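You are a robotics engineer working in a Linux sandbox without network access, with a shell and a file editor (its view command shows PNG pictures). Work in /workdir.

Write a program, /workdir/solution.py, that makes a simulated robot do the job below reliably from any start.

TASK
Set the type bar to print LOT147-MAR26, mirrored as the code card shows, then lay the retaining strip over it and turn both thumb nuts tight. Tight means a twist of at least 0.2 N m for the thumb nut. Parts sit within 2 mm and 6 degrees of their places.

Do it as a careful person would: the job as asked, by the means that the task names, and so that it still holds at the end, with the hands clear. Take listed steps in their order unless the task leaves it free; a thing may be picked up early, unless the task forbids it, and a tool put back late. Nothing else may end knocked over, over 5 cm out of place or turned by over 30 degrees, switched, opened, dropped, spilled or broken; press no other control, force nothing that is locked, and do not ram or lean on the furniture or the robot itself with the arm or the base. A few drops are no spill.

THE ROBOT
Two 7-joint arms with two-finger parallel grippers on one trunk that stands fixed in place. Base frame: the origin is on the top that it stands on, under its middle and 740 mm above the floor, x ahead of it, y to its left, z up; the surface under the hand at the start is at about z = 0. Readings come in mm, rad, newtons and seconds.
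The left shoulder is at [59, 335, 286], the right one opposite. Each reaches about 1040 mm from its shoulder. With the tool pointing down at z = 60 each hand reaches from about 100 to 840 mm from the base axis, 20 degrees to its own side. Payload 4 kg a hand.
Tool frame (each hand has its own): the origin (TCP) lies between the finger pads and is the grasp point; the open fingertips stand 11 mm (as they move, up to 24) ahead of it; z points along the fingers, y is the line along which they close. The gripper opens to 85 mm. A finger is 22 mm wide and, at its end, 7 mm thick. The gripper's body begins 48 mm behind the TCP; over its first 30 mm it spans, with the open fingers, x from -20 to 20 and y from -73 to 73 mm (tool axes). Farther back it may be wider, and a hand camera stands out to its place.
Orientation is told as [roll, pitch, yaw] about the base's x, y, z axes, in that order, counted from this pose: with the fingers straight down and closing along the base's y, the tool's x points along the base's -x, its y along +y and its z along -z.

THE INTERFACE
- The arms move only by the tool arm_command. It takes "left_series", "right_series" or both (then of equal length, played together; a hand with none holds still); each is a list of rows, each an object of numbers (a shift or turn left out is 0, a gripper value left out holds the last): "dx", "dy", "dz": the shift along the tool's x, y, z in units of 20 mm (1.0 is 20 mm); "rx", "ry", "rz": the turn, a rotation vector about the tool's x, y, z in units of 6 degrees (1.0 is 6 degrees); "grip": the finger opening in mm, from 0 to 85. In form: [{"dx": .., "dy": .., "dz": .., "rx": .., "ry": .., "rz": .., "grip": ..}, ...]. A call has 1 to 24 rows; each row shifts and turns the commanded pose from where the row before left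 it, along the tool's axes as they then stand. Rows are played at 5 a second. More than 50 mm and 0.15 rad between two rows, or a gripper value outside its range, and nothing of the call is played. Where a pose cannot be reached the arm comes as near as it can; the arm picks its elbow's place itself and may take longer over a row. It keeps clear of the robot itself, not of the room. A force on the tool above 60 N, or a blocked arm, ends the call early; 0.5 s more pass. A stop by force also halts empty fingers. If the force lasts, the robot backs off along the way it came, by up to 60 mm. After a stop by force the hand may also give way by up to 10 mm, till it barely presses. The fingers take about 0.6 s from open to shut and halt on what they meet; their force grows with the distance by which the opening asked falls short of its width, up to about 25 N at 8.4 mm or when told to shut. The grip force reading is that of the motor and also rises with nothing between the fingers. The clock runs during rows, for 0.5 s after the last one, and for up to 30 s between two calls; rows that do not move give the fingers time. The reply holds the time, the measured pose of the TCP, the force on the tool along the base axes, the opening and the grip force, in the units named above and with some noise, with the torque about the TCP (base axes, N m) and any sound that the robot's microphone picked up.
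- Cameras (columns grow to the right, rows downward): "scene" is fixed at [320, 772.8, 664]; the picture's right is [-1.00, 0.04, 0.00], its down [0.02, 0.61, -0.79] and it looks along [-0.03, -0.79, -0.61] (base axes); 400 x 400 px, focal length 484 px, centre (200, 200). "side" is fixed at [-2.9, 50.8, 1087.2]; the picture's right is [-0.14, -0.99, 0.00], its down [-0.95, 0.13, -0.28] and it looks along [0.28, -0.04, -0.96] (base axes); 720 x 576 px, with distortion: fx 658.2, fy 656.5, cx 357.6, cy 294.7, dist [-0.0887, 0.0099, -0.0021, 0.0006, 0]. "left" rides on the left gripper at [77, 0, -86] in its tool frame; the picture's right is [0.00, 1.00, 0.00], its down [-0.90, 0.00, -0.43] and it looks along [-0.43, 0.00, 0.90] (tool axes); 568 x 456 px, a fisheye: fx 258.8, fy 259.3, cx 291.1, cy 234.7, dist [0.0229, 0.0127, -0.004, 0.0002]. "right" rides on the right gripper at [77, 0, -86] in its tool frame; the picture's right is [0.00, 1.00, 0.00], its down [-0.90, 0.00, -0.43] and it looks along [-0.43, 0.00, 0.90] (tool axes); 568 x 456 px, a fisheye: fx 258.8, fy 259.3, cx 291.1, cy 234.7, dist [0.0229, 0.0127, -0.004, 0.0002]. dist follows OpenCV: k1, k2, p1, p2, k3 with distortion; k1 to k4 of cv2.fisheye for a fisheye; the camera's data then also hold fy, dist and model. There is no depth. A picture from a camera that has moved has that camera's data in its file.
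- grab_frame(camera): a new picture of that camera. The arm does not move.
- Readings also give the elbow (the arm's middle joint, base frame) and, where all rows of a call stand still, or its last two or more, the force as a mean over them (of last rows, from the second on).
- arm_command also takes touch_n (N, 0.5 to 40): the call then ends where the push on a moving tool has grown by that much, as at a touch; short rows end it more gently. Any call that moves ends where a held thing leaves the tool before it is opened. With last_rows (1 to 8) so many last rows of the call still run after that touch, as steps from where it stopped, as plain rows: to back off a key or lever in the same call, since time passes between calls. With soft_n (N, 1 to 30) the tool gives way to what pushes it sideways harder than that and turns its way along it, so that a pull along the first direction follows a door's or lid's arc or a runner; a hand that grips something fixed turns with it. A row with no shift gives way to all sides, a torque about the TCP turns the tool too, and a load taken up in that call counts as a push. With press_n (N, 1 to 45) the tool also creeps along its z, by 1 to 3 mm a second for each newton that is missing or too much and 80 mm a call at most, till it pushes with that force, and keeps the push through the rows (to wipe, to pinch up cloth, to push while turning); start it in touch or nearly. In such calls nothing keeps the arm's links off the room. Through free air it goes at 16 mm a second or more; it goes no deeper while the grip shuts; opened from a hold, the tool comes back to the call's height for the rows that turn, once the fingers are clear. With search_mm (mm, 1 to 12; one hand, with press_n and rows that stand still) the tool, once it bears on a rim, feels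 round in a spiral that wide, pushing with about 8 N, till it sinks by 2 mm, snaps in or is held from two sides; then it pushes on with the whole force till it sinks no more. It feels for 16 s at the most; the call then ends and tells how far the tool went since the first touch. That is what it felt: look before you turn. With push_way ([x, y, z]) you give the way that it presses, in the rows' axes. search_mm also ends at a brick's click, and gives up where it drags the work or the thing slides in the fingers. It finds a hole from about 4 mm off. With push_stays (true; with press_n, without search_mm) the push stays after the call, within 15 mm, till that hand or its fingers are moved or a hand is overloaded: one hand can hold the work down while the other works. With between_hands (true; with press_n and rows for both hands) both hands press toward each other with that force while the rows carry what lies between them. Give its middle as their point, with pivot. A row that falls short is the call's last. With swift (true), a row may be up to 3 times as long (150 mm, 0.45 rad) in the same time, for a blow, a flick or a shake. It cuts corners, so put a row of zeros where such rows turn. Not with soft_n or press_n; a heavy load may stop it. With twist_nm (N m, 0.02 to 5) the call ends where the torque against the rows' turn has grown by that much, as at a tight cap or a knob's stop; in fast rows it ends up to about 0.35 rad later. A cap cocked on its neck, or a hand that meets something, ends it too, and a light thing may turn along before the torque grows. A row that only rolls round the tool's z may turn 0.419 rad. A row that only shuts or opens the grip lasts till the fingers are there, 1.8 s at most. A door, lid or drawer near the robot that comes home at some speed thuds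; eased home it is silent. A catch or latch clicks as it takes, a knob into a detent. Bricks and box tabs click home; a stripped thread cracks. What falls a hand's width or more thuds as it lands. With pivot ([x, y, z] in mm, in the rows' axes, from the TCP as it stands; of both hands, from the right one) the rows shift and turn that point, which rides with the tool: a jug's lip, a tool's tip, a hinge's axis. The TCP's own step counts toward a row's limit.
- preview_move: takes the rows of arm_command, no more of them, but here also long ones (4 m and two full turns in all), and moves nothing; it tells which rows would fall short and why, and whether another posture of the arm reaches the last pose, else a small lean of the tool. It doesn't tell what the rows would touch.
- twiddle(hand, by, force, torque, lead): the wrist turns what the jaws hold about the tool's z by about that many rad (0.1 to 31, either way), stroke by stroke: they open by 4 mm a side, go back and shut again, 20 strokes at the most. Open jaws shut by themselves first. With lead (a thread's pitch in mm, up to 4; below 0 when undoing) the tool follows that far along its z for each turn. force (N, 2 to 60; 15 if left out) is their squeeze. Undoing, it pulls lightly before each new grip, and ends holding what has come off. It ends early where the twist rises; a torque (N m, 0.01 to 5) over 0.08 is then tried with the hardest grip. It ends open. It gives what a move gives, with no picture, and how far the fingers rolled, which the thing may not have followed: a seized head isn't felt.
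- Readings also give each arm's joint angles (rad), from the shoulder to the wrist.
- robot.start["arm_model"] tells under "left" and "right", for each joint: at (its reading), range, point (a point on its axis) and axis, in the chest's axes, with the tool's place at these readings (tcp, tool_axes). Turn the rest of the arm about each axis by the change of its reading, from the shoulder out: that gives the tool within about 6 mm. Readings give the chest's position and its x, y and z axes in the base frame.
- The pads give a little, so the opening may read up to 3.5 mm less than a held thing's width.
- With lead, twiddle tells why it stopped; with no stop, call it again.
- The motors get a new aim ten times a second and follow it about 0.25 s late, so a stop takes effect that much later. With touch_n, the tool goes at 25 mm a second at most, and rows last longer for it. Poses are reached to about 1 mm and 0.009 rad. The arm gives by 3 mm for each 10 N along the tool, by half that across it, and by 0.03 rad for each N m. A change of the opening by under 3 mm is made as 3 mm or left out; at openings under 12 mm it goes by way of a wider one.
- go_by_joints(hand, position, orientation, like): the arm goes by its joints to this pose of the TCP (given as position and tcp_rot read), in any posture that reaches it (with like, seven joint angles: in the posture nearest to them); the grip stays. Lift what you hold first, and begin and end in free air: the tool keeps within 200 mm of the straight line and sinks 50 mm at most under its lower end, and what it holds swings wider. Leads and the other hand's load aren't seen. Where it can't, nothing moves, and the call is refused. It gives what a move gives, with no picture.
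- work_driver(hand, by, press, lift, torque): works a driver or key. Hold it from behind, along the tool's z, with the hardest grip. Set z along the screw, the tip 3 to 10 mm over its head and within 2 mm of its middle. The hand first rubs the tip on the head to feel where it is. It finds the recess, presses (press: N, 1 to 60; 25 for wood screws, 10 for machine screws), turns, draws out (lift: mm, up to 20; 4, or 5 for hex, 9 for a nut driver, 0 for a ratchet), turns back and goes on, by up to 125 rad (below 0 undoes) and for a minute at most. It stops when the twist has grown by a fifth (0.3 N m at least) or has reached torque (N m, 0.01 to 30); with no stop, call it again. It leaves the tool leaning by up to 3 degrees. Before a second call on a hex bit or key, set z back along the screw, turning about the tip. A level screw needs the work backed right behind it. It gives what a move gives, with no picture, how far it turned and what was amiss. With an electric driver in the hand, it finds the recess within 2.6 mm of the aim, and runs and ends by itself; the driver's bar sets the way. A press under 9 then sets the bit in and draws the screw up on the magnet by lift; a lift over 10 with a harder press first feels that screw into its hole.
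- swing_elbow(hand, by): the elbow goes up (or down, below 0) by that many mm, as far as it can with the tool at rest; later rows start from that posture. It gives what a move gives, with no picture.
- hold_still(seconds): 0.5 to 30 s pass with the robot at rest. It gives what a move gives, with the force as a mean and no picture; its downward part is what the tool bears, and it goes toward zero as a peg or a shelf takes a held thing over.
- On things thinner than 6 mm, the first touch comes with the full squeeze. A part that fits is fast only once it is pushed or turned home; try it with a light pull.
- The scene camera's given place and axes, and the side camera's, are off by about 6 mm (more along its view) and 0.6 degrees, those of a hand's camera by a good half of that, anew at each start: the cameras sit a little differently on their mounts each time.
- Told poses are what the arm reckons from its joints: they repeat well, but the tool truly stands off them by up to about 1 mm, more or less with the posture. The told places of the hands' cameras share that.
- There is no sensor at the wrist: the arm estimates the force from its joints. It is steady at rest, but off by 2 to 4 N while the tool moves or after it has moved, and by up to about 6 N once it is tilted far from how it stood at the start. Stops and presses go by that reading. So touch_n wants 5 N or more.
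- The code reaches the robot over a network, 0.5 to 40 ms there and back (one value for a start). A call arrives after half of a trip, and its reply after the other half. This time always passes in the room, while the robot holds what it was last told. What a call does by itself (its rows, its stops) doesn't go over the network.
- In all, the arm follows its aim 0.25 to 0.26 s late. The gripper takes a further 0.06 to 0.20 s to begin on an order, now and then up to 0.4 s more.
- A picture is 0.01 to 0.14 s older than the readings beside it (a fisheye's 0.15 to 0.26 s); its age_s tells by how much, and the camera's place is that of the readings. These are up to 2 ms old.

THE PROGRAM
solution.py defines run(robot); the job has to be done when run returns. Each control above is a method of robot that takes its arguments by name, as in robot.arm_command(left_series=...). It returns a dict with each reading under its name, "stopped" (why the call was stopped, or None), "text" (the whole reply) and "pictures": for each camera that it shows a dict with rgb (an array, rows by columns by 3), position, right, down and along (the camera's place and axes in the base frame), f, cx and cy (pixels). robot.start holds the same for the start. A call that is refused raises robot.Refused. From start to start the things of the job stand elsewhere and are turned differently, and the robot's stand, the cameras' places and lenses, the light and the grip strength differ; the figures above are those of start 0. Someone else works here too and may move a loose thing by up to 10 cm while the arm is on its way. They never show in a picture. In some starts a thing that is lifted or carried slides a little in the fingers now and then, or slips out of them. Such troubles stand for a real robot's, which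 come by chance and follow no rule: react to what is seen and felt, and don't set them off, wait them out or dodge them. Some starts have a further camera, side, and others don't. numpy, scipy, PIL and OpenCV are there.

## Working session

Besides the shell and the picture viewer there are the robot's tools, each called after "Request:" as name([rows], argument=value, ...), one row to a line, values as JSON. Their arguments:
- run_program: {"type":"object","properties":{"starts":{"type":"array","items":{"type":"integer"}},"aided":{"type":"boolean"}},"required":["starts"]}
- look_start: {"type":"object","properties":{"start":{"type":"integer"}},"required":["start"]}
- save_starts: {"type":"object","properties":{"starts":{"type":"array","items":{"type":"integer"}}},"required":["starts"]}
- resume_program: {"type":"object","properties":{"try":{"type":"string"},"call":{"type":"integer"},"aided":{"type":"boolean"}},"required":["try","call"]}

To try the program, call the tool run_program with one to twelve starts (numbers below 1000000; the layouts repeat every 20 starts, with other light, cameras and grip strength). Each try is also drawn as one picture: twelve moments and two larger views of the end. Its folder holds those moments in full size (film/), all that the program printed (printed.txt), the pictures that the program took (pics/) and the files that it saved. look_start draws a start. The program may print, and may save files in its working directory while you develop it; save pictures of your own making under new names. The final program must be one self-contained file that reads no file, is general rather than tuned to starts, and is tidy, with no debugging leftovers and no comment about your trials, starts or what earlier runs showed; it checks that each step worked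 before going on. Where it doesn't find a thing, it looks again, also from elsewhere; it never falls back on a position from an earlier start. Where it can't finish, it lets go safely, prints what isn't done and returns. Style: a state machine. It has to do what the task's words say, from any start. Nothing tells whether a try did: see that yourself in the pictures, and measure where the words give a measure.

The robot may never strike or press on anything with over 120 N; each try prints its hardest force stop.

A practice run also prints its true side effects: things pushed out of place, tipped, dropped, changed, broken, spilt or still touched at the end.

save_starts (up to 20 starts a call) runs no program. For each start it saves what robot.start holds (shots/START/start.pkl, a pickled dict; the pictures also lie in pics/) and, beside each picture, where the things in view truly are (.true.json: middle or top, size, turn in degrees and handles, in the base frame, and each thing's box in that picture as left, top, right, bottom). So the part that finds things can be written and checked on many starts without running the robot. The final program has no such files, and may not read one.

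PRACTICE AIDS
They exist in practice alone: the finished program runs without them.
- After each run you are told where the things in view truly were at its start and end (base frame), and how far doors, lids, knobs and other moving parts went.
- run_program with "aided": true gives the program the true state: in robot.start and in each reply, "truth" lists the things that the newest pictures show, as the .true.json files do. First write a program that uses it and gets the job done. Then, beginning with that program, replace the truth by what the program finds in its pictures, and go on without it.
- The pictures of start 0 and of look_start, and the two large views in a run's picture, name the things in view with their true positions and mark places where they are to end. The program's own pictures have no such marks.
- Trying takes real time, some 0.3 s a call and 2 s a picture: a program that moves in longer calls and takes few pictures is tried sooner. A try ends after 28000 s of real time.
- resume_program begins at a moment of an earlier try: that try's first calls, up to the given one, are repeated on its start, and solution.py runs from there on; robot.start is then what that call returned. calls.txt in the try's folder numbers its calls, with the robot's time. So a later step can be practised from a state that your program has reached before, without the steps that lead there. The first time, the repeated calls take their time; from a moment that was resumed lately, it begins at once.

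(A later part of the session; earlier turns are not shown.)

```bash
cd /workdir; awk '/find_part:retaining/{f=1} f' runs/022_start106/log.txt | sed 's/ true \[\]//' | cut -c1-200 | grep -v "unevenness" | head -70
```

```text
252 v76 t424 c1 l find_part:retaining strip [445.3, 0.5, 12.0]@-90.0
      strip [445.4, 2.2, 12.1]@-90.0 [ 0.2 -0. ] 0.91
      in hand exp [445.4, 0.1, 11.7]@-90.1 moved [-2.06, -0.04, -0.0] 0.2
256 v78 t430 c0 l pick_up:retaining strip [445.3, 0.5, 36.6]@90.0 final True w 41.9
      strip [265.3, -2.3, 66.9]@-89.9 [0.3 0. ] 0.77
      in hand exp [265.2, -0.2, 66.3]@-90.0 moved [2.02, -0.09, -0.0] 0.0
   !! Trouble('the retaining strip has shifted in the fingers')
261 v79 t433 c0 l carry:retaining strip 
263 v80 t435 c0 l recover:retaining strip 
      call 267 arm_command l [445.8, -1.9, 36.5] F [1.3, 1.0, 0.0] w 41.9 stopped in row 8 (left hand): TOUCH  
265 v80 t441 c0 l set_down:retaining strip 
      strip [445.8, -2.5, 8.6]@-90.0 [-0.4  2.2] 0.88
      strip [446.0, -0.7, 11.9]@-90.0 [ 0.3 -0.6] 0.81
269 v80 t445 c1 l find_part:retaining strip [446.0, -0.7, 12.0]@-90.0
      strip [446.5, 0.4, 12.4]@-89.9 [0.1 0.1] 0.95
      in hand exp [446.5, -0.3, 12.2]@-89.7 moved [-0.74, -0.01, -0.0] -0.2
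273 v82 t452 c0 l pick_up:retaining strip [446.0, -0.7, 36.6]@90.0 final True w 41.9
      call 279 arm_command l [265.6, -0.2, 90.1] F [2.7, 1.6, -1.2] w 0.0 stopped in row 9 (left hand): the held thing left the tool; the commanded pose is now the measured one  
   !! Trouble('the left hand was stopped: stopped in row 9 (left hand): the held thing left the tool; the commanded pose is now the measured one')
278 v83 t454 c0 l carry:retaining strip 
279 v83 t457 c0 l recover:retaining strip 
      strip [265.4, -0.1, 34.0]@-90.0 [-0. -0.] 0.60
      strip [265.4, -0.1, 34.0]@-90.0 [-0. -0.] 0.60
      sits True target [265.3, 0.2, 34.0]@-90.0 seen [265.4, -0.1, 34.0]@-90.0
282 v83 t458 c0 l check_seat:retaining strip [265.3, 0.2, 34.0]@-90.0
284 v84 t463 c1 l find_part:right thumb nut [349.6, 94.3, 0.0]@-89.9
      call 290 arm_command l [349.9, 94.3, 32.2] F [1.8, 1.5, 1.0] w 44.8 stopped in row 4 (left hand): TOUCH  
   !! Trouble('the fingers touched something beside the right thumb nut')
288 v86 t467 c0 l pick_up:right thumb nut 
290 v86 t470 c0 l recover:right thumb nut 
292 v86 t484 c7 r survey:right thumb nut bar [265.4, 0.0, 0.0]@-89.9 strip [265.3, 0.2, 34.0]@-90.0 nuts ['[349.0, 94.5, 0.0]@-89.9', '[311.5, 247.5, 0.0]@-89.9'] specks 3
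301 v90 t484 c0 r calibrate:right thumb nut [('left', [-2.08, 2.87, 2.64, 0.23, -0.09, -0.32], '[265.34, 0.21, 0.0]@-89.97'), ('right', [2.01, 1.86, 1.43, 0.02, 0.04, -0.46], '[265.41, 0.04, 0.0]@-89.
301 v90 t496 c1 r find_part:right thumb nut [349.2, 94.1, 0.0]@-89.9
      call 307 arm_command r [349.5, 94.3, 33.3] F [1.1, -1.0, 3.3] w 44.5 stopped in row 4 (right hand): TOUCH  
   !! Trouble('the fingers touched something beside the right thumb nut')
305 v92 t501 c0 r pick_up:right thumb nut 
307 v92 t504 c0 r recover:right thumb nut 
309 v92 t518 c7 l survey:right thumb nut bar [265.4, 0.0, 0.0]@-89.9 strip [265.3, 0.2, 34.0]@-90.0 nuts ['[349.0, 94.5, 0.0]@-89.9', '[311.5, 249.0, 0.0]@-89.9'] specks 3
318 v96 t518 c0 l calibrate:right thumb nut [('left', [-2.08, 2.87, 2.64, 0.23, -0.09, -0.32], '[265.34, 0.21, 0.0]@-89.97'), ('right', [2.01, 1.86, 1.43, 0.02, 0.04, -0.46], '[265.41, 0.04, 0.0]@-89.
318 v96 t531 c1 l find_part:right thumb nut [349.2, 94.3, 0.0]@-89.9
      call 324 arm_command l [349.0, 94.1, 32.2] F [1.9, 2.0, 1.3] w 44.0 stopped in row 4 (left hand): TOUCH  
   !! Trouble('the fingers touched something beside the right thumb nut')
322 v98 t535 c0 l pick_up:right thumb nut 
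324 v98 t538 c0 l recover:right thumb nut 
326 v98 t553 c8 r survey:right thumb nut bar [265.4, 0.0, 0.0]@-89.9 strip [265.3, 0.2, 34.0]@-90.0 nuts ['[350.5, 94.5, 0.0]@-89.9', '[311.5, 249.0, 0.0]@-89.9'] specks 3
335 v102 t553 c0 r calibrate:right thumb nut [('left', [-2.08, 2.87, 2.64, 0.23, -0.09, -0.32], '[265.34, 0.21, 0.0]@-89.97'), ('right', [2.01, 1.86, 1.43, 0.02, 0.04, -0.46], '[265.41, 0.04, 0.0]@-89
335 v102 t567 c1 r find_part:right thumb nut [349.6, 94.9, 0.0]@-89.9
      call 341 arm_command r [349.8, 94.8, 33.2] F [1.4, -1.6, 2.1] w 44.5 stopped in row 4 (right hand): TOUCH  
   !! Trouble('the fingers touched something beside the right thumb nut')
339 v104 t571 c0 r pick_up:right thumb nut 
341 v104 t574 c0 r recover:right thumb nut 
343 v104 t589 c8 l survey:right thumb nut bar [265.4, 0.0, 0.0]@-89.9 strip [265.3, 0.2, 34.0]@-90.0 nuts ['[349.0, 94.5, 0.0]@-89.9', '[311.5, 249.0, 0.0]@-89.9'] specks 3
352 v108 t589 c0 l calibrate:right thumb nut [('left', [-2.08, 2.87, 2.64, 0.23, -0.09, -0.32], '[265.34, 0.21, 0.0]@-89.97'), ('right', [2.01, 1.86, 1.43, 0.02, 0.04, -0.46], '[265.41, 0.04, 0.0]@-89
352 v108 t602 c1 l find_part:right thumb nut [349.6, 94.5, 0.0]@-89.9
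      in hand exp [350.2, 94.8, -0.1]@-89.7 moved [-1.2, -0.01, 0.0] 0.0
356 v110 t610 c1 l pick_up:right thumb nut [349.6, 94.5, 26.6]@180.1 final True w 25.6
      in hand exp [265.0, -122.6, 66.4]@-145.1 moved [-1.39, 0.25, 0.0] 0.0
361 v111 t613 c1 l carry:right thumb nut 
      call 365 arm_command l [265.2, -124.6, 74.7] F [-1.2, 1.2, 1.4] w 25.6 stopped in row 5 (left hand): TOUCH  
363 v112 t617 c0 l put_in:right thumb nut 
365 v112 t734 c0 l run_down:right thumb nut 
      call 400 arm_command l [264.5, -123.0, 67.7] F [-0.8, 1.7, 0.2] w 25.6 stopped in row 2 (left hand): the torque grew by the amount asked; the commanded pose is now the measured one  
      call 405 arm_command l [264.4, -123.2, 68.5] F [-1.9, -0.1, -0.6] w 25.6 stopped in row 2 (left hand): the torque grew by the amount asked; the commanded pose is now the measured one  
      call 410 arm_command l [264.9, -123.9, 69.0] F [1.6, 1.6, 0.4] w 25.6 stopped in row 2 (left hand): the torque grew by the amount asked; the commanded pose is now the measured one  ('q', [1.805,
      call 415 arm_command l [265.1, -124.2, 68.6] F [-2.4, 2.4, -1.6] w 25.6 stopped in row 2 (left hand): the torque grew by the amount asked; the commanded pose is now the measured one  ('q', [1.81
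      call 420 arm_command l [264.7, -124.0, 69.1] F [-0.7, 1.6, -1.1] w 25.6 stopped in row 2 (left hand): the torque grew by the amount asked; the commanded pose is now the measured one  ('q', [1.82
      call 425 arm_command l [264.8, -123.8, 68.8] F [1.1, 1.2, 0.1] w 25.6 stopped in row 2 (left hand): the torque grew by the amount asked; the commanded pose is now the measured one  ('q', [1.826,
398 v112 t831 c0 l tighten:right thumb nut XXXXXX
430 v113 t837 c1 l find_part:left thumb nut [311.3, 248.8, 0.0]@-89.9
      in hand exp [311.4, 248.8, 0.4]@-90.0 moved [-0.27, 0.07, 0.0] 0.0
```

```bash
cd /workdir; awk '/tighten:right/{f=1} f' runs/022_start102/log.txt | sed 's/ true \[\]//' | cut -c1-220 | grep -v "calibrate\|recover" | head -48; grep -h -B1 "has shifted" runs/022_*/log.txt | grep "in hand" | cut -c1-110
```

```text
366 v98 t735 c0 l tighten:right thumb nut XXXXXX
      unevenness 0.013
      unevenness 0.013
398 v99 t739 c1 l find_part:left thumb nut [184.4, -247.3, 0.0]@-89.8
      in hand exp [184.2, -247.4, 0.1]@-90.1 moved [-1.19, 0.47, -0.0] 0.0
      call 407 arm_command l [184.3, -247.4, 74.6] F [0.1, -1.3, -1.1] w 0.0 stopped in row 4 (left hand): the held thing left the tool; the commanded pose is now the measured one  
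   !! Trouble('the left hand was stopped: stopped in row 4 (left hand): the held thing left the tool; the commanded pose is now the measured one')
402 v101 t747 c1 l pick_up:left thumb nut [184.4, -247.3, 26.6]@120.2 final True w 0.0
      sits False target [264.7, 73.3, 48.0]@-85.1 seen None
      sits False target [264.7, 73.3, 48.0]@-85.1 seen None
410 v102 t754 c0 l check_seat:left thumb nut [184.4, -247.3, 0.0]@-89.8
414 v104 t769 c7 r survey:left thumb nut bar [265.0, -49.7, 0.0]@-89.8 strip [264.5, -50.2, 34.0]@-90.1 nuts ['[264.4, -173.7, 48.0]@-55.1', '[170.5, -252.0, 0.0]@-89.8'] specks 3
   !! Trouble('the left thumb nut is no longer where it was')
423 v108 t787 c0 l find_part:left thumb nut [170.5, -252.0, 0.0]@-89.8
429 v109 t806 c7 r survey:left thumb nut bar [265.0, -49.7, 0.0]@-89.8 strip [264.5, -50.2, 34.0]@-90.1 nuts ['[264.4, -173.7, 48.0]@-55.1', '[170.5, -252.0, 0.0]@-89.8'] specks 3
      unevenness 0.070
      unevenness 0.069
438 v113 t824 c1 l find_part:left thumb nut [169.6, -256.7, 4.0]@-89.8
   !! Trouble('the fingers did not close on the fallen thumb nut')
444 v115 t829 c0 l pick_up:fallen thumb nut 
449 v115 t848 c7 r survey:fallen thumb nut bar [265.0, -49.7, 0.0]@-89.8 strip [264.5, -50.2, 34.0]@-90.1 nuts ['[264.4, -173.7, 48.0]@-55.1', '[170.5, -267.0, 0.0]@-89.8'] specks 3
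   !! Trouble('the left thumb nut is no longer where it was')
458 v119 t867 c0 l find_part:left thumb nut [170.5, -267.0, 0.0]@-89.8
464 v120 t886 c7 r survey:left thumb nut bar [265.0, -49.7, 0.0]@-89.8 strip [264.5, -50.2, 34.0]@-90.1 nuts ['[264.4, -173.7, 48.0]@-55.1', '[172.0, -264.0, 0.0]@-89.8'] specks 3
   !! Trouble('the left thumb nut is no longer where it was')
473 v124 t904 c0 l find_part:left thumb nut [172.0, -264.0, 0.0]@-89.8
479 v125 t924 c8 r survey:left thumb nut bar [265.0, -49.7, 0.0]@-89.8 strip [264.5, -50.2, 34.0]@-90.1 nuts ['[264.4, -173.7, 48.0]@-55.1', '[172.0, -265.5, 0.0]@-89.8'] specks 3
   !! Trouble('the left thumb nut is no longer where it was')
488 v129 t943 c0 l find_part:left thumb nut [172.0, -265.5, 0.0]@-89.8
494 v130 t963 c7 r survey:left thumb nut bar [265.0, -49.7, 0.0]@-89.8 strip [264.5, -50.2, 34.0]@-90.1 nuts ['[264.4, -173.7, 48.0]@-55.1', '[170.5, -265.5, 0.0]@-89.8'] specks 3
   !! Trouble('the left thumb nut is no longer where it was')
503 v134 t981 c0 l find_part:left thumb nut [170.5, -265.5, 0.0]@-89.8
509 v135 t1000 c9 r survey:left thumb nut bar [265.0, -49.7, 0.0]@-89.8 strip [264.5, -50.2, 34.0]@-90.1 nuts ['[264.4, -173.7, 48.0]@-55.1', '[172.0, -264.0, 0.0]@-89.8'] specks 3
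   !! Trouble('the left thumb nut is no longer where it was')
518 v139 t1020 c0 l find_part:left thumb nut [172.0, -264.0, 0.0]@-89.8
524 v140 t1039 c6 r survey:left thumb nut bar [265.0, -49.7, 0.0]@-89.8 strip [264.5, -50.2, 34.0]@-90.1 nuts ['[264.4, -173.7, 48.0]@-55.1', '[170.5, -265.5, 0.0]@-89.8'] specks 3
      call 536 arm_command l [205.4, -322.9, 99.4] F [-0.4, -1.5, 0.8] w 43.5   ('q', [1.047, 1.311, -1.302, 0.763, 1.201, 1.58, 2.409], [271.0, -15.9, 399.9])
   !! Trouble('the left thumb nut is no longer where it was')
533 v144 t1057 c0 l find_part:left thumb nut [170.5, -265.5, 0.0]@-89.8
      swing {'hand': 'left', 'by': 89.49993983259014} [87.0, 413.0, 698.0] [384.6, 434.1, 289.2] time: 1069.2|left_position: [384.6, 434.1, 289.2]|left_tcp_rot: [0.0, -0.002, 1.576]|left_ft_force: [-0.7, -1.2, -0.5]|left
539 v145 t1079 c8 r survey:left thumb nut bar [265.0, -49.7, 0.0]@-89.8 strip [264.5, -50.2, 34.0]@-90.1 nuts ['[264.4, -173.7, 48.0]@-55.1', '[170.5, -265.5, 0.0]@-89.8'] specks 3
   !! Trouble('the left thumb nut is no longer where it was')
549 v149 t1098 c0 l find_part:left thumb nut [170.5, -265.5, 0.0]@-89.8
555 v150 t1117 c8 r survey:left thumb nut bar [265.0, -49.7, 0.0]@-89.8 strip [264.5, -50.2, 34.0]@-90.1 nuts ['[264.4, -173.7, 48.0]@-55.1', '[167.5, -255.0, 0.0]@-89.8'] specks 3
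   !! Trouble('the left thumb nut is no longer where it was')
564 v154 t1136 c0 l find_part:left thumb nut [167.5, -255.0, 0.0]@-89.8
570 v155 t1156 c9 r survey:left thumb nut bar [265.0, -49.7, 0.0]@-89.8 strip [264.5, -50.2, 34.0]@-90.1 nuts ['[264.4, -173.7, 48.0]@-55.1', '[172.0, -264.0, 0.0]@-89.8'] specks 3
   !! Trouble('the left hand has no free way')
      in hand exp [265.2, -99.7, 66.3]@-90.0 moved [-1.78, 0.04, 0.0] 0.0 true []
      in hand exp [264.9, -99.2, 66.2]@-90.0 moved [-1.72, -0.16, 0.0] 0.0 true []
      in hand exp [263.5, -109.5, 65.9]@-90.1 moved [3.72, -0.16, 0.0] 0.0 true []
      in hand exp [264.2, -109.5, 65.2]@270.0 moved [2.61, -0.08, -0.01] 0.0 true []
      in hand exp [265.1, 9.8, 65.6]@270.1 moved [2.6, 0.0, -0.01] 0.0 true []
      in hand exp [265.1, -92.8, 66.2]@270.0 moved [1.8, 0.04, 0.0] 0.0 true []
      in hand exp [215.1, -92.0, 66.1]@-90.0 moved [3.51, 0.08, -0.01] 0.0 true []
      in hand exp [265.2, -0.2, 66.3]@-90.0 moved [2.02, -0.09, -0.0] 0.0 true []
      in hand exp [264.8, -99.1, 65.8]@-90.5 moved [-1.79, 0.18, 0.0] 0.2 true []
      in hand exp [264.3, -109.1, 65.1]@-89.9 moved [2.19, -0.08, -0.0] 0.0 true []
```

```bash
cd /workdir; ls; cat mk.sh; wc src/*; cat src/a_head.py src/b_vision.py
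```

```text
dev
mk.sh
pics
runs
shots
solution.py
src
src_bak1
start0
v
#!/bin/bash
cd /workdir
if [ "$1" = final ]; then cat src/[a-y]_*.py > solution.py; else cat src/[a-y]_*.py dev/hook.py $1 > solution.py; fi
mkdir -p /tmp/chk; cd /tmp/chk; PYTHONDONTWRITEBYTECODE=1 PYTHONPATH=$PYTHONPATH:/workdir python -c "import solution" && wc -l /workdir/solution.py; date
  176  1050  7032 src/a_head.py
  424  2872 22901 src/b_vision.py
  200  1098 10318 src/c_arm.py
  306  1716 13913 src/d_parts.py
  176  1304 10677 src/e_scene.py
  154  1006  8438 src/f_plan.py
  364  1683 16525 src/g_job.py
 1800 10729 89804 total
"""Sets LOT147-MAR26 in the type bar, lays the retaining strip over it and tightens both thumb nuts.

Everything is found with the two hand cameras, whose mounts are calibrated on the empty bar.
Lengths are in mm and angles in degrees, in the base frame unless a name says otherwise.
"""
import itertools
import math
from contextlib import suppress
from dataclasses import dataclass, replace
from functools import lru_cache

import cv2
import numpy as np
from scipy import ndimage
from scipy.cluster.hierarchy import fclusterdata
from scipy.optimize import least_squares
from scipy.spatial.transform import Rotation

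CODE = "LOT147-MAR26"

# The bar's x axis runs from its last pocket to its first one, at the robot's right; slugs and strip lie alike.
BAR_SIZE, BAR_TOP, PLATE_SIZE, PLATE_TOP = (283.6, 44.2), 34.0, (330.0, 66.0), 12.0
POCKET_SIZE, POCKET_PITCH, POCKET_FLOOR = (15.3, 25.2), 17.0, 22.0
STUD_X, STUD_TOP = 123.5, 50.0
SLUG_THICK, SLUG_HEAD, SLUG_FOOT, SLUG_LEDGE, SLUG_HIGH, GLYPH_Z = 14.0, 18.0, 24.0, 12.0, 34.0, 33.2
TRAY_SIZE, TRAY_RIM, TRAY_FLOOR, TRAY_TOP = (190.0, 125.0), 6.0, 4.0, 10.0
STRIP_SIZE, STRIP_THICK, WINDOW_SIZE, REST_SIZE, REST_TOP = (282.0, 42.0), 8.0, (205.8, 19.5), (172.0, 60.0), 12.0
NUT_WIDE, NUT_HIGH, NUT_BORE, THREAD_PITCH = 26.0, 12.0, 6.0, 1.0
CARD_HIGH, CARD_LEAN = 265.0, 0.36

# The strokes of each sign as it prints, on a grid of 4 by 6 units of 2 mm.
FONT = {
    "L": [[(0, 6), (0, 0), (4, 0)]],
    "O": [[(1, 0), (0, 1), (0, 5), (1, 6), (3, 6), (4, 5), (4, 1), (3, 0), (1, 0)]],
    "T": [[(0, 6), (4, 6)], [(2, 6), (2, 0)]],
    "M": [[(0, 0), (0, 6), (2, 2.6), (4, 6), (4, 0)]],
    "A": [[(0, 0), (2, 6), (4, 0)], [(0.7, 2), (3.3, 2)]],
    "R": [[(0, 0), (0, 6), (3, 6), (4, 5), (4, 4), (3, 3), (0, 3)], [(2, 3), (4, 0)]],
    "F": [[(4, 6), (0, 6), (0, 0)], [(0, 3), (3, 3)]],
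    "-": [[(0, 3), (4, 3)]],
    "1": [[(0.5, 4.5), (2, 6), (2, 0)], [(0.3, 0), (3.7, 0)]],
    "2": [[(0, 5), (1, 6), (3, 6), (4, 5), (4, 4), (0, 0), (4, 0)]],
    "3": [[(0, 6), (4, 6), (2, 3.5), (3, 3.5), (4, 2.5), (4, 1), (3, 0), (0, 0)]],
    "4": [[(3, 0), (3, 6), (0, 2), (4, 2)]],
    "5": [[(4, 6), (0, 6), (0, 3.5), (3, 3.5), (4, 2.5), (4, 1), (3, 0), (0, 0)]],
    "6": [[(3.5, 6), (1.5, 6), (0, 4), (0, 1), (1, 0), (3, 0), (4, 1), (4, 2.5), (3, 3.5), (0, 3.5)]],
    "7": [[(0, 6), (4, 6), (1.5, 0)]],
}
SYMMETRIC = "O-"


# ---------------------------------------------------------------- geometry

UP = np.array([0.0, 0.0, 1.0])
TOOL_DOWN = np.diag([-1.0, 1.0, -1.0])
CAMERA_AT = np.array([77.0, 0.0, -86.0])


def about_y(angle):
    c, s = math.cos(math.radians(angle)), math.sin(math.radians(angle))
    return np.array([[c, 0, s], [0, 1, 0], [-s, 0, c]])


def about_z(angle):
    c, s = math.cos(math.radians(angle)), math.sin(math.radians(angle))
    return np.array([[c, -s, 0], [s, c, 0], [0, 0, 1]])


def wrapped(angle, period=360.0):
    return (angle + period / 2) % period - period / 2


def apart(a, b):
    """The level distance of two points."""
    return math.hypot(a[0] - b[0], a[1] - b[1])


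@dataclass(frozen=True, eq=False)
class Place:
    """Where a thing stands: the middle of its underside and its turn about the vertical."""
    p: np.ndarray
    yaw: float = 0.0

    def point(self, local):
        return self.p + np.asarray(local, float) @ about_z(self.yaw).T

    def local(self, point):
        return (np.asarray(point, float) - self.p) @ about_z(self.yaw)

    def shifted(self, x=0.0, y=0.0, z=0.0):
        return Place(self.point([x, y, z]), self.yaw)


@dataclass(frozen=True, eq=False)
class Pose:
    """A pose of the tool: pointing down, turned by yaw, then tilted about its closing line (camera up)."""
    p: np.ndarray
    yaw: float
    tilt: float = 0.0

    @property
    def axes(self):
        return about_z(self.yaw) @ TOOL_DOWN @ about_y(self.tilt)

    def raised(self, by):
        return replace(self, p=self.p + by * UP)

    def at_least(self, height):
        return self.raised(max(0.0, height - self.p[2]))

    def toward(self, other, part):
        return Pose(self.p + part * (other.p - self.p), self.yaw + part * (other.yaw - self.yaw),
                    self.tilt + part * (other.tilt - self.tilt))


def line(start, end, step=45.0, turn=8.0):
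    """Poses from start (left out) to end, in steps of at most that shift and turn."""
    count = max(1, math.ceil(np.linalg.norm(end.p - start.p) / step),
                math.ceil(math.hypot(end.yaw - start.yaw, end.tilt - start.tilt) / turn))
    return [start.toward(end, (i + 1) / count) for i in range(count)]


def grid(half_x, half_y, step):
    """Points of a level grid about the origin, x by y by 3."""
    nx, ny = round(half_x / step), round(half_y / step)
    x, y = np.meshgrid(np.arange(-nx, nx + 1) * step, np.arange(-ny, ny + 1) * step, indexing="ij")
    return np.dstack([x, y, np.zeros_like(x)]).astype(float)


def outline(size, pieces=(1, 1), centre=0.0):
    """The edges of a level rectangle, anticlockwise and cut into pieces, as pairs of points."""
    corners = np.array([(-1, -1, 0), (1, -1, 0), (1, 1, 0), (-1, 1, 0)]) * [size[0] / 2, size[1] / 2, 0]
    corners += [centre, 0, 0]
    edges = []
    for i in range(4):
        marks = np.linspace(corners[i], corners[(i + 1) % 4], pieces[i % 2] + 1)
        edges += zip(marks[:-1], marks[1:])
    return np.array(edges)


def block(size, bottom, top):
    """The corners of an upright box."""
    return np.concatenate([outline(size)[:, 0] + height * UP for height in (bottom, top)])


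def along(edges, count=10):
    part = np.linspace(0.1, 0.9, count)[None, :, None]
    return edges[:, :1] * (1 - part) + edges[:, 1:] * part


def box_gap(points, place, size):
    """The level distance of points from a rectangle, below 0 inside it."""
    over = np.abs(place.local(points)[..., :2]) - np.asarray(size) / 2
    return np.linalg.norm(np.maximum(over, 0), axis=-1) + np.minimum(over.max(axis=-1), 0)


def pocket_x(index):
    return ((len(CODE) - 1) / 2 - index) * POCKET_PITCH


def tip_ahead(opening):
    """How far the fingertips stand ahead of the TCP."""
    return float(np.interp(opening, [0, 18, 26, 42, 60, 85], [24.0, 24.4, 24.1, 22.6, 19.2, 11.0]))


@lru_cache(maxsize=None)
def hand_hull(opening):
    """Points on the outside of fingers, gripper, cameras and wrist, in the tool frame."""
    tip, half = tip_ahead(opening), opening / 2
    points = [(x, side * y, tip - back) for back, thick in ((0, 7.5), (9, 8), (18, 10), (28, 17), (40, 27))
              for x in (-11, -4, 4, 11) for side in (-1, 1) for y in (half, half + thick)]
    blocks = [((-20, 20), 70, (-48, -78)), ((70, 97), 15, (-76, -112)), ((82,), 48, (-130, -155)),
              ((-58,), 18, (-80, -102, -125))]
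    points += [(x, y, z) for xs, wide, zs in blocks for x in xs for y in np.linspace(-wide, wide, 3 + wide // 12) for z in zs]
    points += [(46 * math.cos(a), 46 * math.sin(a), z) for a in np.arange(8) * math.pi / 4 for z in (-95, -125, -190, -290)]
    return np.array(points, float)


# ---------------------------------------------------------------- vision

def sample(image, pixels):
    """The image at these (column, row) pairs."""
    count = pixels.size // 2
    rows = np.resize(pixels.astype(np.float32), (count // 256 + 1, 256, 2))
    values = cv2.remap(image, rows, None, cv2.INTER_LINEAR, borderMode=cv2.BORDER_REPLICATE)
    return values.reshape((-1,) + image.shape[2:])[:count].reshape(pixels.shape[:-1] + image.shape[2:])


class Eye:
    """What is known of one hand's camera: the error of its mount and its colours for wood and paper."""

    def __init__(self):
        self.mount = np.zeros(6)
        self.wood, self.paper = -0.45, 0.0


class View:
    """One picture of a hand's fisheye camera."""

    def __init__(self, picture, eye, tcp, tool, opening):
        self.eye, self.tcp, self.tool, self.opening = eye, tcp, tool, opening
        rgb = np.asarray(picture["rgb"], np.float32)[..., :3]
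        self.light, self.red, self.blue = rgb.mean(axis=2), rgb[..., 0], rgb[..., 2]
        self.log_light = np.log(self.light + 15)
        self.colour = np.log(cv2.GaussianBlur(rgb, (0, 0), 0.6) + 6)
        self.blueness = self.colour[..., 2] - self.colour[..., 0]
        u, _, v = np.linalg.svd(np.array([picture["right"], picture["down"], picture["along"]], float).T)
        self.told_axes, self.told_place = u @ v, tcp + tool @ CAMERA_AT
        self.focal = np.array([picture["f"], picture.get("fy", picture["f"])], float)
        self.centre = np.array([picture["cx"], picture["cy"]], float)
        self.lens = np.array(picture["dist"][:4], float)

    @property
    def tone(self):
        """Blueness on a scale with the table's wood at 0 and white paper at 1."""
        return (self.blueness - np.float32(self.eye.wood)) / np.float32(self.eye.paper - self.eye.wood)

    @property
    def place(self):
        return self.told_place + self.told_axes @ self.eye.mount[:3]

    def in_camera(self, points, mount=None):
        mount = self.eye.mount if mount is None else mount
        return ((points - self.told_place) @ self.told_axes - mount[:3]) @ Rotation.from_rotvec(mount[3:]).as_matrix()

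    def project(self, points, mount=None):
        q = self.in_camera(points, mount)
        off = np.hypot(q[..., 0], q[..., 1]) + 1e-9
        angle = np.arctan2(off, q[..., 2])
        a2, k = angle ** 2, self.lens
        bent = angle * (1 + a2 * (k[0] + a2 * (k[1] + a2 * (k[2] + a2 * k[3]))))
        return q[..., :2] * (bent / off)[..., None] * self.focal + self.centre

    def sees(self, points):
        """Which points lie in the picture and are not hidden by the gripper."""
        q, pixels = self.in_camera(points), self.project(points)
        seen = q[..., 2] > 0.5 * np.linalg.norm(q, axis=-1)
        seen &= np.all((pixels > 4) & (pixels < np.array(self.light.shape[::-1]) - 5), axis=-1)
        origin, ray = (self.place - self.tcp) @ self.tool, (points - self.place) @ self.tool
        tip, half = tip_ahead(self.opening), self.opening / 2
        for x, front in ((20.0, -10.0), (12.0, tip + 2), (-12.0, tip + 2)):
            part = (x - origin[0]) / np.minimum(ray[..., 0], -1e-6)
            y, z = np.abs(origin[1] + part * ray[..., 1]), origin[2] + part * ray[..., 2]
            finger = (z < front) & (y > half - 1) & (y < half + 12 + 0.8 * (tip - z))
            seen &= ~((part < 1) & (finger | (z < -45)))
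        return seen

    def at(self, image, points):
        return sample(image, self.project(points))

    def at_height(self, point, height):
        """The point of that height on the line of sight through a point."""
        ray = point - self.place
        return self.place + ray * ((height - self.place[2]) / ray[..., 2])[..., None]


def mosaic(views, points, channel):
    """A channel at these points, each from the view that looks at it most steeply, and which points were seen."""
    values, best = None, np.zeros(points.shape[:-1])
    for view in views:
        ray = view.place - points
        steep = np.where(view.sees(points), ray[..., 2] / np.linalg.norm(ray, axis=-1), 0.0)
        seen = view.at(getattr(view, channel), points)
        values = np.zeros_like(seen) if values is None else values
        better = steep > best
        values[better], best[better] = seen[better], steep[better]
    return values, best > 0


def disc(radius):
    return cv2.getStructuringElement(cv2.MORPH_ELLIPSE, (2 * radius + 1, 2 * radius + 1))


def morph(mask, operation, radius):
    return cv2.morphologyEx(mask.astype(np.uint8), operation, disc(radius)).astype(bool)


def blobs(mask, least):
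    """The connected parts of a mask with at least that many cells, the largest first."""
    labels, count = ndimage.label(mask)
    sizes = np.bincount(labels.ravel(), minlength=count + 1)[1:]
    return [labels == i + 1 for i in np.argsort(-sizes) if sizes[i] >= least]


def peaks(score, least, spacing):
    """The cells of a score's local maxima, the highest first."""
    cells = np.argwhere((score >= ndimage.maximum_filter(score, spacing)) & (score > least))
    return sorted(map(tuple, cells), key=lambda cell: -score[cell])


def long_box(points):
    """The place and size of the least rectangle round level points, its x axis toward the robot's right."""
    (x, y), (a, b), yaw = cv2.minAreaRect(points[:, :2].astype(np.float32))
    if a < b:
        a, b, yaw = b, a, yaw + 90
    return Place(np.array([x, y, 0.0]), wrapped(yaw + 90, 180) - 90), (a, b)


def learn_colours(view):
    """Takes the camera's colours from a view of the table with a card at its far side."""
    points = grid(250, 300, 4) + [view.place[0] + 60, view.place[1], 0]
    values = view.at(view.blueness, points)[view.sees(points) & (view.at(view.light, points) > 45)]
    levels = np.arange(-1.4, 0.8, 0.01)
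    counts = ndimage.gaussian_filter1d(np.histogram(values, np.r_[levels, 0.8] - 0.005)[0].astype(float), 3)
    wood = levels[np.argmax(counts * (levels < np.percentile(values, 45)))]
    view.eye.wood = wood
    tops = counts * (counts >= ndimage.maximum_filter1d(counts, 11)) * (np.abs(levels - wood - 0.55) < 0.3)
    view.eye.paper = levels[np.argmax(tops)] if tops.any() else wood + 0.45


def find_edges(image, pixels, window):
    """Finds the falling edge next to each row of pixels: a point on it, its normal and its contrast per pixel."""
    tangent = pixels[:, -1] - pixels[:, 0]
    normal = tangent[:, ::-1] * [-1, 1] / (np.linalg.norm(tangent, axis=1, keepdims=True) + 1e-9)
    offsets = np.arange(-window - 1, window + 1.01, 0.25)
    profile = sample(image, pixels[:, :, None] + normal[:, None, None] * offsets[:, None]).mean(axis=1)
    fall = -4 * ndimage.gaussian_filter1d(profile, 2.0, axis=1, order=1, mode="nearest")
    tops = np.where(fall >= ndimage.maximum_filter1d(fall, 3, axis=1), fall, 0) * (np.abs(offsets) <= window)
    top = np.argmax(tops * np.exp(-0.5 * (offsets / (0.6 * window)) ** 2), axis=1).clip(1, len(offsets) - 2)
    rows = np.arange(len(pixels))
    before, peak, after = fall[rows, top - 1], fall[rows, top], fall[rows, top + 1]
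    offset = offsets[top] + 0.125 * (before - after) / np.minimum(before - 2 * peak + after, -1e-9)
    return pixels.mean(axis=1) + normal * offset[:, None], normal, tops[rows, top]


def fit_edges(images, project, usable, start, doubt, contrast, windows):
< truncated lines 350-359 >
...project(x)).mean(axis=1) - points) * normals).sum(axis=1)[good]

        def residuals(x):
            miss = misses(x) / (0.25 * window)
            return np.r_[np.sign(miss) * np.sqrt(np.log1p(miss ** 2)), (x - prior) / doubt]

        fitted = least_squares(residuals, fitted, x_scale=doubt, max_nfev=12).x
    return fitted, np.sum(np.abs(misses(fitted)) < 0.6) / max(1, usable.sum())


def best_place(view, image, edges, guess, reach, heights, turns=(0.0,)):
    """The place of a thing, within reach of a guess and off by one of the heights and turns, that lays its
    level edges best on falling edges of the image."""
    half = np.ceil(np.abs(edges[..., :2]).max(axis=(0, 1))).astype(int)
    inward = np.cross(UP, edges[:, 1] - edges[:, 0])[:, :2]
    model = np.zeros((*(2 * half + 1), 2), np.float32)
    cells = np.round(along(edges, 4)[..., :2] + half).astype(int)
    np.add.at(model, (cells[..., 0], cells[..., 1]), np.sign(inward)[:, None])
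    field, trials = grid(*(half + reach), 1.0) + edges[0, 0, 2] * UP, []
    seen = view.sees(guess.point(field))[..., None]
    for height, turn in itertools.product(heights, turns):
        place = Place(guess.p + height * UP, guess.yaw + turn)
        slopes = np.dstack(np.gradient(cv2.GaussianBlur(view.at(image, place.point(field)), (0, 0), 0.7))) * seen
        score = cv2.matchTemplate(np.sign(slopes) * np.sqrt(np.abs(slopes)), model, cv2.TM_CCORR)
        i, j = np.unravel_index(np.argmax(score), score.shape)
        trials.append((score[i, j], place.shifted(i - reach, j - reach)))
    return max(trials, key=lambda trial: trial[0])[1]


BAR_EDGES = np.concatenate([outline(BAR_SIZE, (14, 2))] + [outline(POCKET_SIZE, centre=pocket_x(i))[:, ::-1]
                                                           for i in range(len(CODE))]) + BAR_TOP * UP
TRAY_EDGES = outline(TRAY_SIZE, (12, 8)) + TRAY_TOP * UP
STRIP_EDGES = np.concatenate([outline(STRIP_SIZE, (12, 6)), outline(WINDOW_SIZE, (6, 4))[:, ::-1]]) + STRIP_THICK * UP


def calibrate(views, bar):
    """Fits the camera's mount and the bar's place to views of the empty bar from several sides, of which the
    first shows all of it. Gives them with the share of the bar's edges that agree."""
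    eye, count = views[0].eye, len(views)
    points = along(BAR_EDGES)
    heights = np.arange(-14.0, 14.1, 2.0)
    bar = Place(bar.p, best_place(views[0], views[0].light, BAR_EDGES, bar, 22, heights, np.arange(-3.0, 3.1)).yaw)
    shifts = [best_place(view, view.light, BAR_EDGES, bar, 22, heights, (-0.6, 0.0, 0.6)).p - bar.p for view in views]

    def project_each(x):
        return [view.project(Place(bar.p + shift + x[3 * i:3 * i + 3], bar.yaw + x[-1]).point(points))
                for i, (view, shift) in enumerate(zip(views, shifts))]

    def project_all(x):
        placed = Place(bar.p + [x[6], x[7], 0], bar.yaw + x[8]).point(points)
        return [view.project(placed + x[9 + 3 * i:12 + 3 * i], x[:6]) for i, view in enumerate(views)]

    images = [view.light for view in views]
    usable = np.concatenate([view.sees(bar.point(points) + shift).all(axis=1) for view, shift in zip(views, shifts)])
    rough, _ = fit_edges(images, project_each, usable, np.zeros(3 * count + 1), np.r_[[4.0] * 3 * count, 2.0], 2.5, (4, 3, 2))
    drawn = np.concatenate(project_each(rough)).mean(axis=1)[usable]
    doubt = np.r_[[4.0] * 3, [0.008] * 3, 20.0, 20.0, 3.0, [0.25] * 3 * count]
    start = np.r_[eye.mount, np.zeros(3 + 3 * count)]
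    start = least_squares(lambda x: np.r_[(np.concatenate(project_all(x)).mean(axis=1)[usable] - drawn).ravel(),
                                          (x - start) / doubt], start, x_scale=doubt).x
    start[9:] = 0
    x, share = fit_edges(images, project_all, usable, start, doubt, 2.5, (3, 2, 1.5, 1.2))
    return x[:6], Place(bar.p + [x[6], x[7], 0], bar.yaw + x[8]), share


def fit_bar(view, bar, filled):
    """The bar's place as it shows in one view, in which that many of its pockets are filled or hidden."""
    points = along(np.concatenate([BAR_EDGES[:-4 * len(CODE)], BAR_EDGES[len(BAR_EDGES) - 4 * max(0, len(CODE) - filled):]]))

    def placed(x):
        return Place(bar.point([x[0], x[1], 0]), bar.yaw + x[2])

    x, share = fit_edges([view.light], lambda x: [view.project(placed(x).point(points))], view.sees(bar.point(points)).all(axis=1),
                         np.zeros(3), np.array([0.3, 1.0, 0.2]), 2.5, (3, 2, 1.2))
    return placed(x) if share > 0.5 else bar


def glyph_ink(sign, points, blur):
    """How dark a slug's face is at these points of its own frame."""
    gap = np.full(points.shape[:-1], np.inf)
    for stroke in FONT[sign]:
        corners = (np.array(stroke, float) - [2, 3]) * [-2, 2]
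        for a, b in zip(corners[:-1], corners[1:]):
            part = np.clip((points[..., :2] - a) @ (b - a) / ((b - a) @ (b - a)), 0, 1)
            gap = np.minimum(gap, np.linalg.norm(points[..., :2] - a - part[..., None] * (b - a), axis=-1))
    return 1 / (1 + np.exp((gap - 1.05) / blur))


class Patch:
    """The points of a slug's face at which it is compared with the signs, whatever shadow lies across it."""

    def __init__(self, half_x, half_y, step, blur):
        self.points = grid(half_x, half_y, step)
        x, y, _ = self.points.reshape(-1, 3).T
        self.shading = np.linalg.qr(np.array([x ** 0, x, y], np.float32).T)[0]
        self.glyphs = {sign: self.pattern(-glyph_ink(sign, self.points, blur).ravel()) for sign in FONT}

    def pattern(self, values):
        values = values - values @ self.shading @ self.shading.T
        return values / (np.linalg.norm(values, axis=-1, keepdims=True) + 1e-6)


COARSE, FINE = Patch(6, 8, 1.0, 0.5), Patch(5.5, 7.5, 0.5, 0.35)


def fit_glyph(view, sign, face):
    """Refines the place of a face that shows this sign; gives it with the match, 1 at best."""
    def moved(x):
        return Place(face.point([x[0], x[1], 0]), face.yaw + x[2])

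    def residuals(x):
        return FINE.pattern(view.at(view.log_light, moved(x).point(FINE.points)).ravel()) - FINE.glyphs[sign]

    x, steps = np.zeros(3), np.diag([0.25, 0.25, 2.0])
    for _ in range(6):
        slopes = np.array([residuals(x + step) - residuals(x - step) for step in steps]).T / 2
        x -= steps @ np.clip(np.linalg.lstsq(slopes, residuals(x), rcond=None)[0], -3, 3)
    return moved(x), 1 - 0.5 * np.sum(residuals(x) ** 2)


def read_face(view, point, reach=4, signs=tuple(FONT), turns=tuple(range(0, 360, 10))):
    """The likeliest signs of a face near a point, as (match, sign, place of the face), the best first."""
    field = grid(6 + reach, 8 + reach, 1.0)
    soft = cv2.GaussianBlur(view.log_light, (0, 0), 0.6)
    patches = view.at(soft, np.array([Place(point, turn).point(field) for turn in turns]))
    windows = np.lib.stride_tricks.sliding_window_view(patches, COARSE.points.shape[:2], axis=(1, 2))
    match = COARSE.pattern(windows.reshape(windows.shape[:3] + (-1,))) @ np.float32([COARSE.glyphs[sign] for sign in signs]).T
    readings = []
    for index in np.argsort(-match.max(axis=(0, 1, 2)))[:4]:
        turn, i, j = np.unravel_index(np.argmax(match[..., index]), match.shape[:3])
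        sign = signs[index]
        face, score = fit_glyph(view, sign, Place(point, turns[turn]).shifted(i - reach, j - reach))
        readings.append((score, sign, face))
    return sorted(readings, key=lambda reading: -reading[0])


def looks_like_face(view, sign, face):
    """Whether the whole face is in sight, with dark strokes on an even, pale ground."""
    points, ink = face.point(FINE.points), glyph_ink(sign, FINE.points, 0.35)
    light, ground = view.at(view.light, points), ink < 0.1
    white, evenness = np.median(light[ground]), 0.85 if sign == "-" else 0.55
    return bool(view.sees(points[::11, ::15]).all() and np.median(light[ink > 0.85]) < 0.5 * white
                and np.percentile(light[ground], 8) > evenness * white and 0.35 < np.median(view.at(view.tone, points)[ground]) < 1.6)


def find_faces(view, centre, reach, allowed):
    """Reads the upturned slug faces at the height of centre; allowed(points) tells where they may be."""
    points = grid(reach, reach, 1.0) + centre
    light, tone = view.at(view.light, points), view.at(view.tone, points)
    white = cv2.morphologyEx(light, cv2.MORPH_CLOSE, disc(3))
    pale = cv2.GaussianBlur((tone > 0.25).astype(np.float32), (0, 0), 3.0)
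    ink = cv2.GaussianBlur(np.where(tone > 0.1, 1 - light / (white + 1), 0).astype(np.float32), (0, 0), 3.5)
    score = ink * (pale > 0.6) * view.sees(points) * allowed(points)
    faces = []
    for cell in peaks(score, 0.04, 11)[:30]:
        best, second = read_face(view, points[cell])[:2]
        if best[0] > 0.77 and 1 - second[0] > 1.2 * (1 - best[0]) and looks_like_face(view, *best[1:]):
            faces.append(best)
    return sorted(faces, key=lambda face: -face[0])


def find_nuts(views, centre, half_x, half_y, allowed):
    """Brass rings with a dark bore whose tops lie at the height of centre, as (score, middle), the best first."""
    step = 1.5
    points = grid(half_x, half_y, step) + centre
    offsets = grid(24, 24, step)
    radius, bearing = np.hypot(offsets[..., 0], offsets[..., 1]), np.arctan2(offsets[..., 1], offsets[..., 0])

    def mean(image, inner, outer, sector=True):
        kernel = ((radius >= inner) & (radius <= outer) & sector).astype(np.float32)
        return cv2.filter2D(image, -1, kernel / kernel.sum(), borderType=cv2.BORDER_REPLICATE)

    found = []
    for view in views:
        colour, tone = view.at(view.colour, points), view.at(view.tone, points)
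        light = colour[..., :2].mean(axis=2)
        brass = np.dstack([1.5 * light, colour[..., 1] - colour[..., 2]])
        rims = []
        for middle in np.arange(8) * math.pi / 4:
            sector = np.cos(bearing - middle) > 0.9
            rims.append(np.linalg.norm(mean(brass, 6, 11, sector) - mean(brass, 16, 21, sector), axis=2))
        rim = np.sort(rims, axis=0)[1:4].mean(axis=0)
        bore = np.min([mean(light, 5, 10, np.cos(bearing - middle) > 0.7) for middle in np.arange(4) * math.pi / 2], axis=0)
        score = np.sqrt(np.maximum(bore - mean(light, 0, 2.2), 0) * rim) * (mean(tone, 5, 11) < 0.25)
        score *= morph(view.sees(points), cv2.MORPH_ERODE, 7) & allowed(points)
        found += [(score[cell], points[cell]) for cell in peaks(score, 0.22, 15)]
    nuts = []
    for score, point in sorted(found, key=lambda nut: -nut[0]):
        if all(apart(point, other) > 20 for _, other in nuts):
            nuts.append((score, point))
    return nuts


def find_bore(view, top, reach=2.0):
    """The middle of a nut's bore near a point of its top, and how much darker it is than the brass."""
    shifts, patch = grid(reach, reach, 0.2).reshape(-1, 3), grid(6, 6, 0.5).reshape(-1, 3)
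    radius = np.linalg.norm(patch, axis=1)
    light = view.at(view.light, top + shifts[:, None] + patch)
    bore, brass = (light[:, ring].mean(axis=1) for ring in (radius <= NUT_BORE / 2, (radius > 3.4) & (radius < 5.5)))
    best = np.argmax(brass - bore)
    return top + shifts[best], 1 - bore[best] / (brass[best] + 1)


def unevenness(view, top):
    """How much the light varies from the bore outward over a nut: little on its flat top, much round its collar."""
    radii, bearings = np.arange(5.0, 10.1, 0.5), np.radians(np.arange(0, 360, 15))
    spokes = radii[:, None, None] * np.stack([np.cos(bearings), np.sin(bearings), 0 * bearings], axis=-1)
    light = view.at(view.log_light, top + spokes)
    return np.median(np.std(light - np.vander(radii, 2) @ np.polyfit(radii, light, 1), axis=0))


def silhouette(view, solids, middle, half):
    """How much of each cell of a level 1 mm grid round a point is hidden by convex solids."""
    fine = np.zeros((8 * half + 4, 8 * half + 4), np.uint8)
    for solid in solids:
        corners = 4 * ((view.at_height(solid, middle[2]) - middle)[:, 1::-1] + half) + 1.5
        cv2.fillConvexPoly(fine, cv2.convexHull(np.round(corners).astype(np.int32)), 255)
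    return cv2.resize(fine, None, fx=0.25, fy=0.25, interpolation=cv2.INTER_AREA) / np.float32(255)


def slug_colour(view, known, middle, half):
    """From -1 to 1: how much each cell of that grid looks like a slug; 0 where known solids account for it."""
    points = grid(half, half, 1.0) + middle
    tone, unknown = view.at(view.tone, points), 1 - cv2.dilate(silhouette(view, known, middle, half), disc(1))
    return np.float32(np.clip(np.minimum((tone - 0.4) / 0.2, (1.15 - tone) / 0.1), -1, 1) * view.sees(points) * unknown)


def fit_silhouette(views, known, shapes, middle, turns, reach):
    """Tries shapes, each a list of convex solids, at these turns and within reach of a point, on the slug-coloured
    patches of the views. Gives the best one's match, 1 where it covers a patch exactly, its index and its place."""
    half, trials = 40, []
    pale = [slug_colour(view, known, middle, half + reach) for view in views]
    for (index, solids), turn in itertools.product(enumerate(shapes), turns):
        shadows = [silhouette(view, Place(middle, turn).point(solids), middle, half) for view in views]
        score = sum(cv2.matchTemplate(image, shadow, cv2.TM_CCORR)
                    - cv2.matchTemplate(np.maximum(image, 0), cv2.dilate(shadow, disc(3)) - shadow, cv2.TM_CCORR)
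                    for image, shadow in zip(pale, shadows))
        i, j = np.unravel_index(np.argmax(score), score.shape)
        trials.append((score[i, j], score[i, j] / np.sum(shadows), index, Place(middle + [i - reach, j - reach, 0], turn)))
    return max(trials, key=lambda trial: trial[0])[1:]


def find_strip(views, near):
    """The place of the blue strip in a region of points at about its height."""
    tone, seen = mosaic(views, near, "tone")
    for blob in blobs(morph(seen & (tone > 1.7), cv2.MORPH_CLOSE, 2), 500):
        place, size = long_box(near[blob])
        if 0.85 < size[0] / STRIP_SIZE[0] < 1.25 and 0.6 < size[1] / STRIP_SIZE[1] < 1.6:
            return place
    return None


def fit_strip(views, strip, doubt, reach, heights=(0.0,)):
    """Fits the strip's top face, from a guess of its place. Gives the place, the slopes across and along it
    in degrees, and the share of its edges that agree. doubt is for x, y, z, yaw and the slopes."""
    blues = [view.blue - np.float32(math.exp(view.eye.wood)) * view.red for view in views]
    points, middle = along(STRIP_EDGES), best_place(views[0], blues[0], STRIP_EDGES, strip, reach, heights).p

    def placed(x):
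        return middle + x[:3] + points @ Rotation.from_euler("xyz", [x[4], x[5], strip.yaw + x[3]], degrees=True).as_matrix().T

    usable = np.concatenate([view.sees(placed(np.zeros(6))).all(axis=1) for view in views])
    x, share = fit_edges(blues, lambda x: [view.project(placed(x)) for view in views], usable, np.zeros(6),
                         np.array(doubt, float), 2.0, (7, 4, 2.5, 1.5))
    return Place(middle + x[:3], strip.yaw + x[3]), x[4:], share
```

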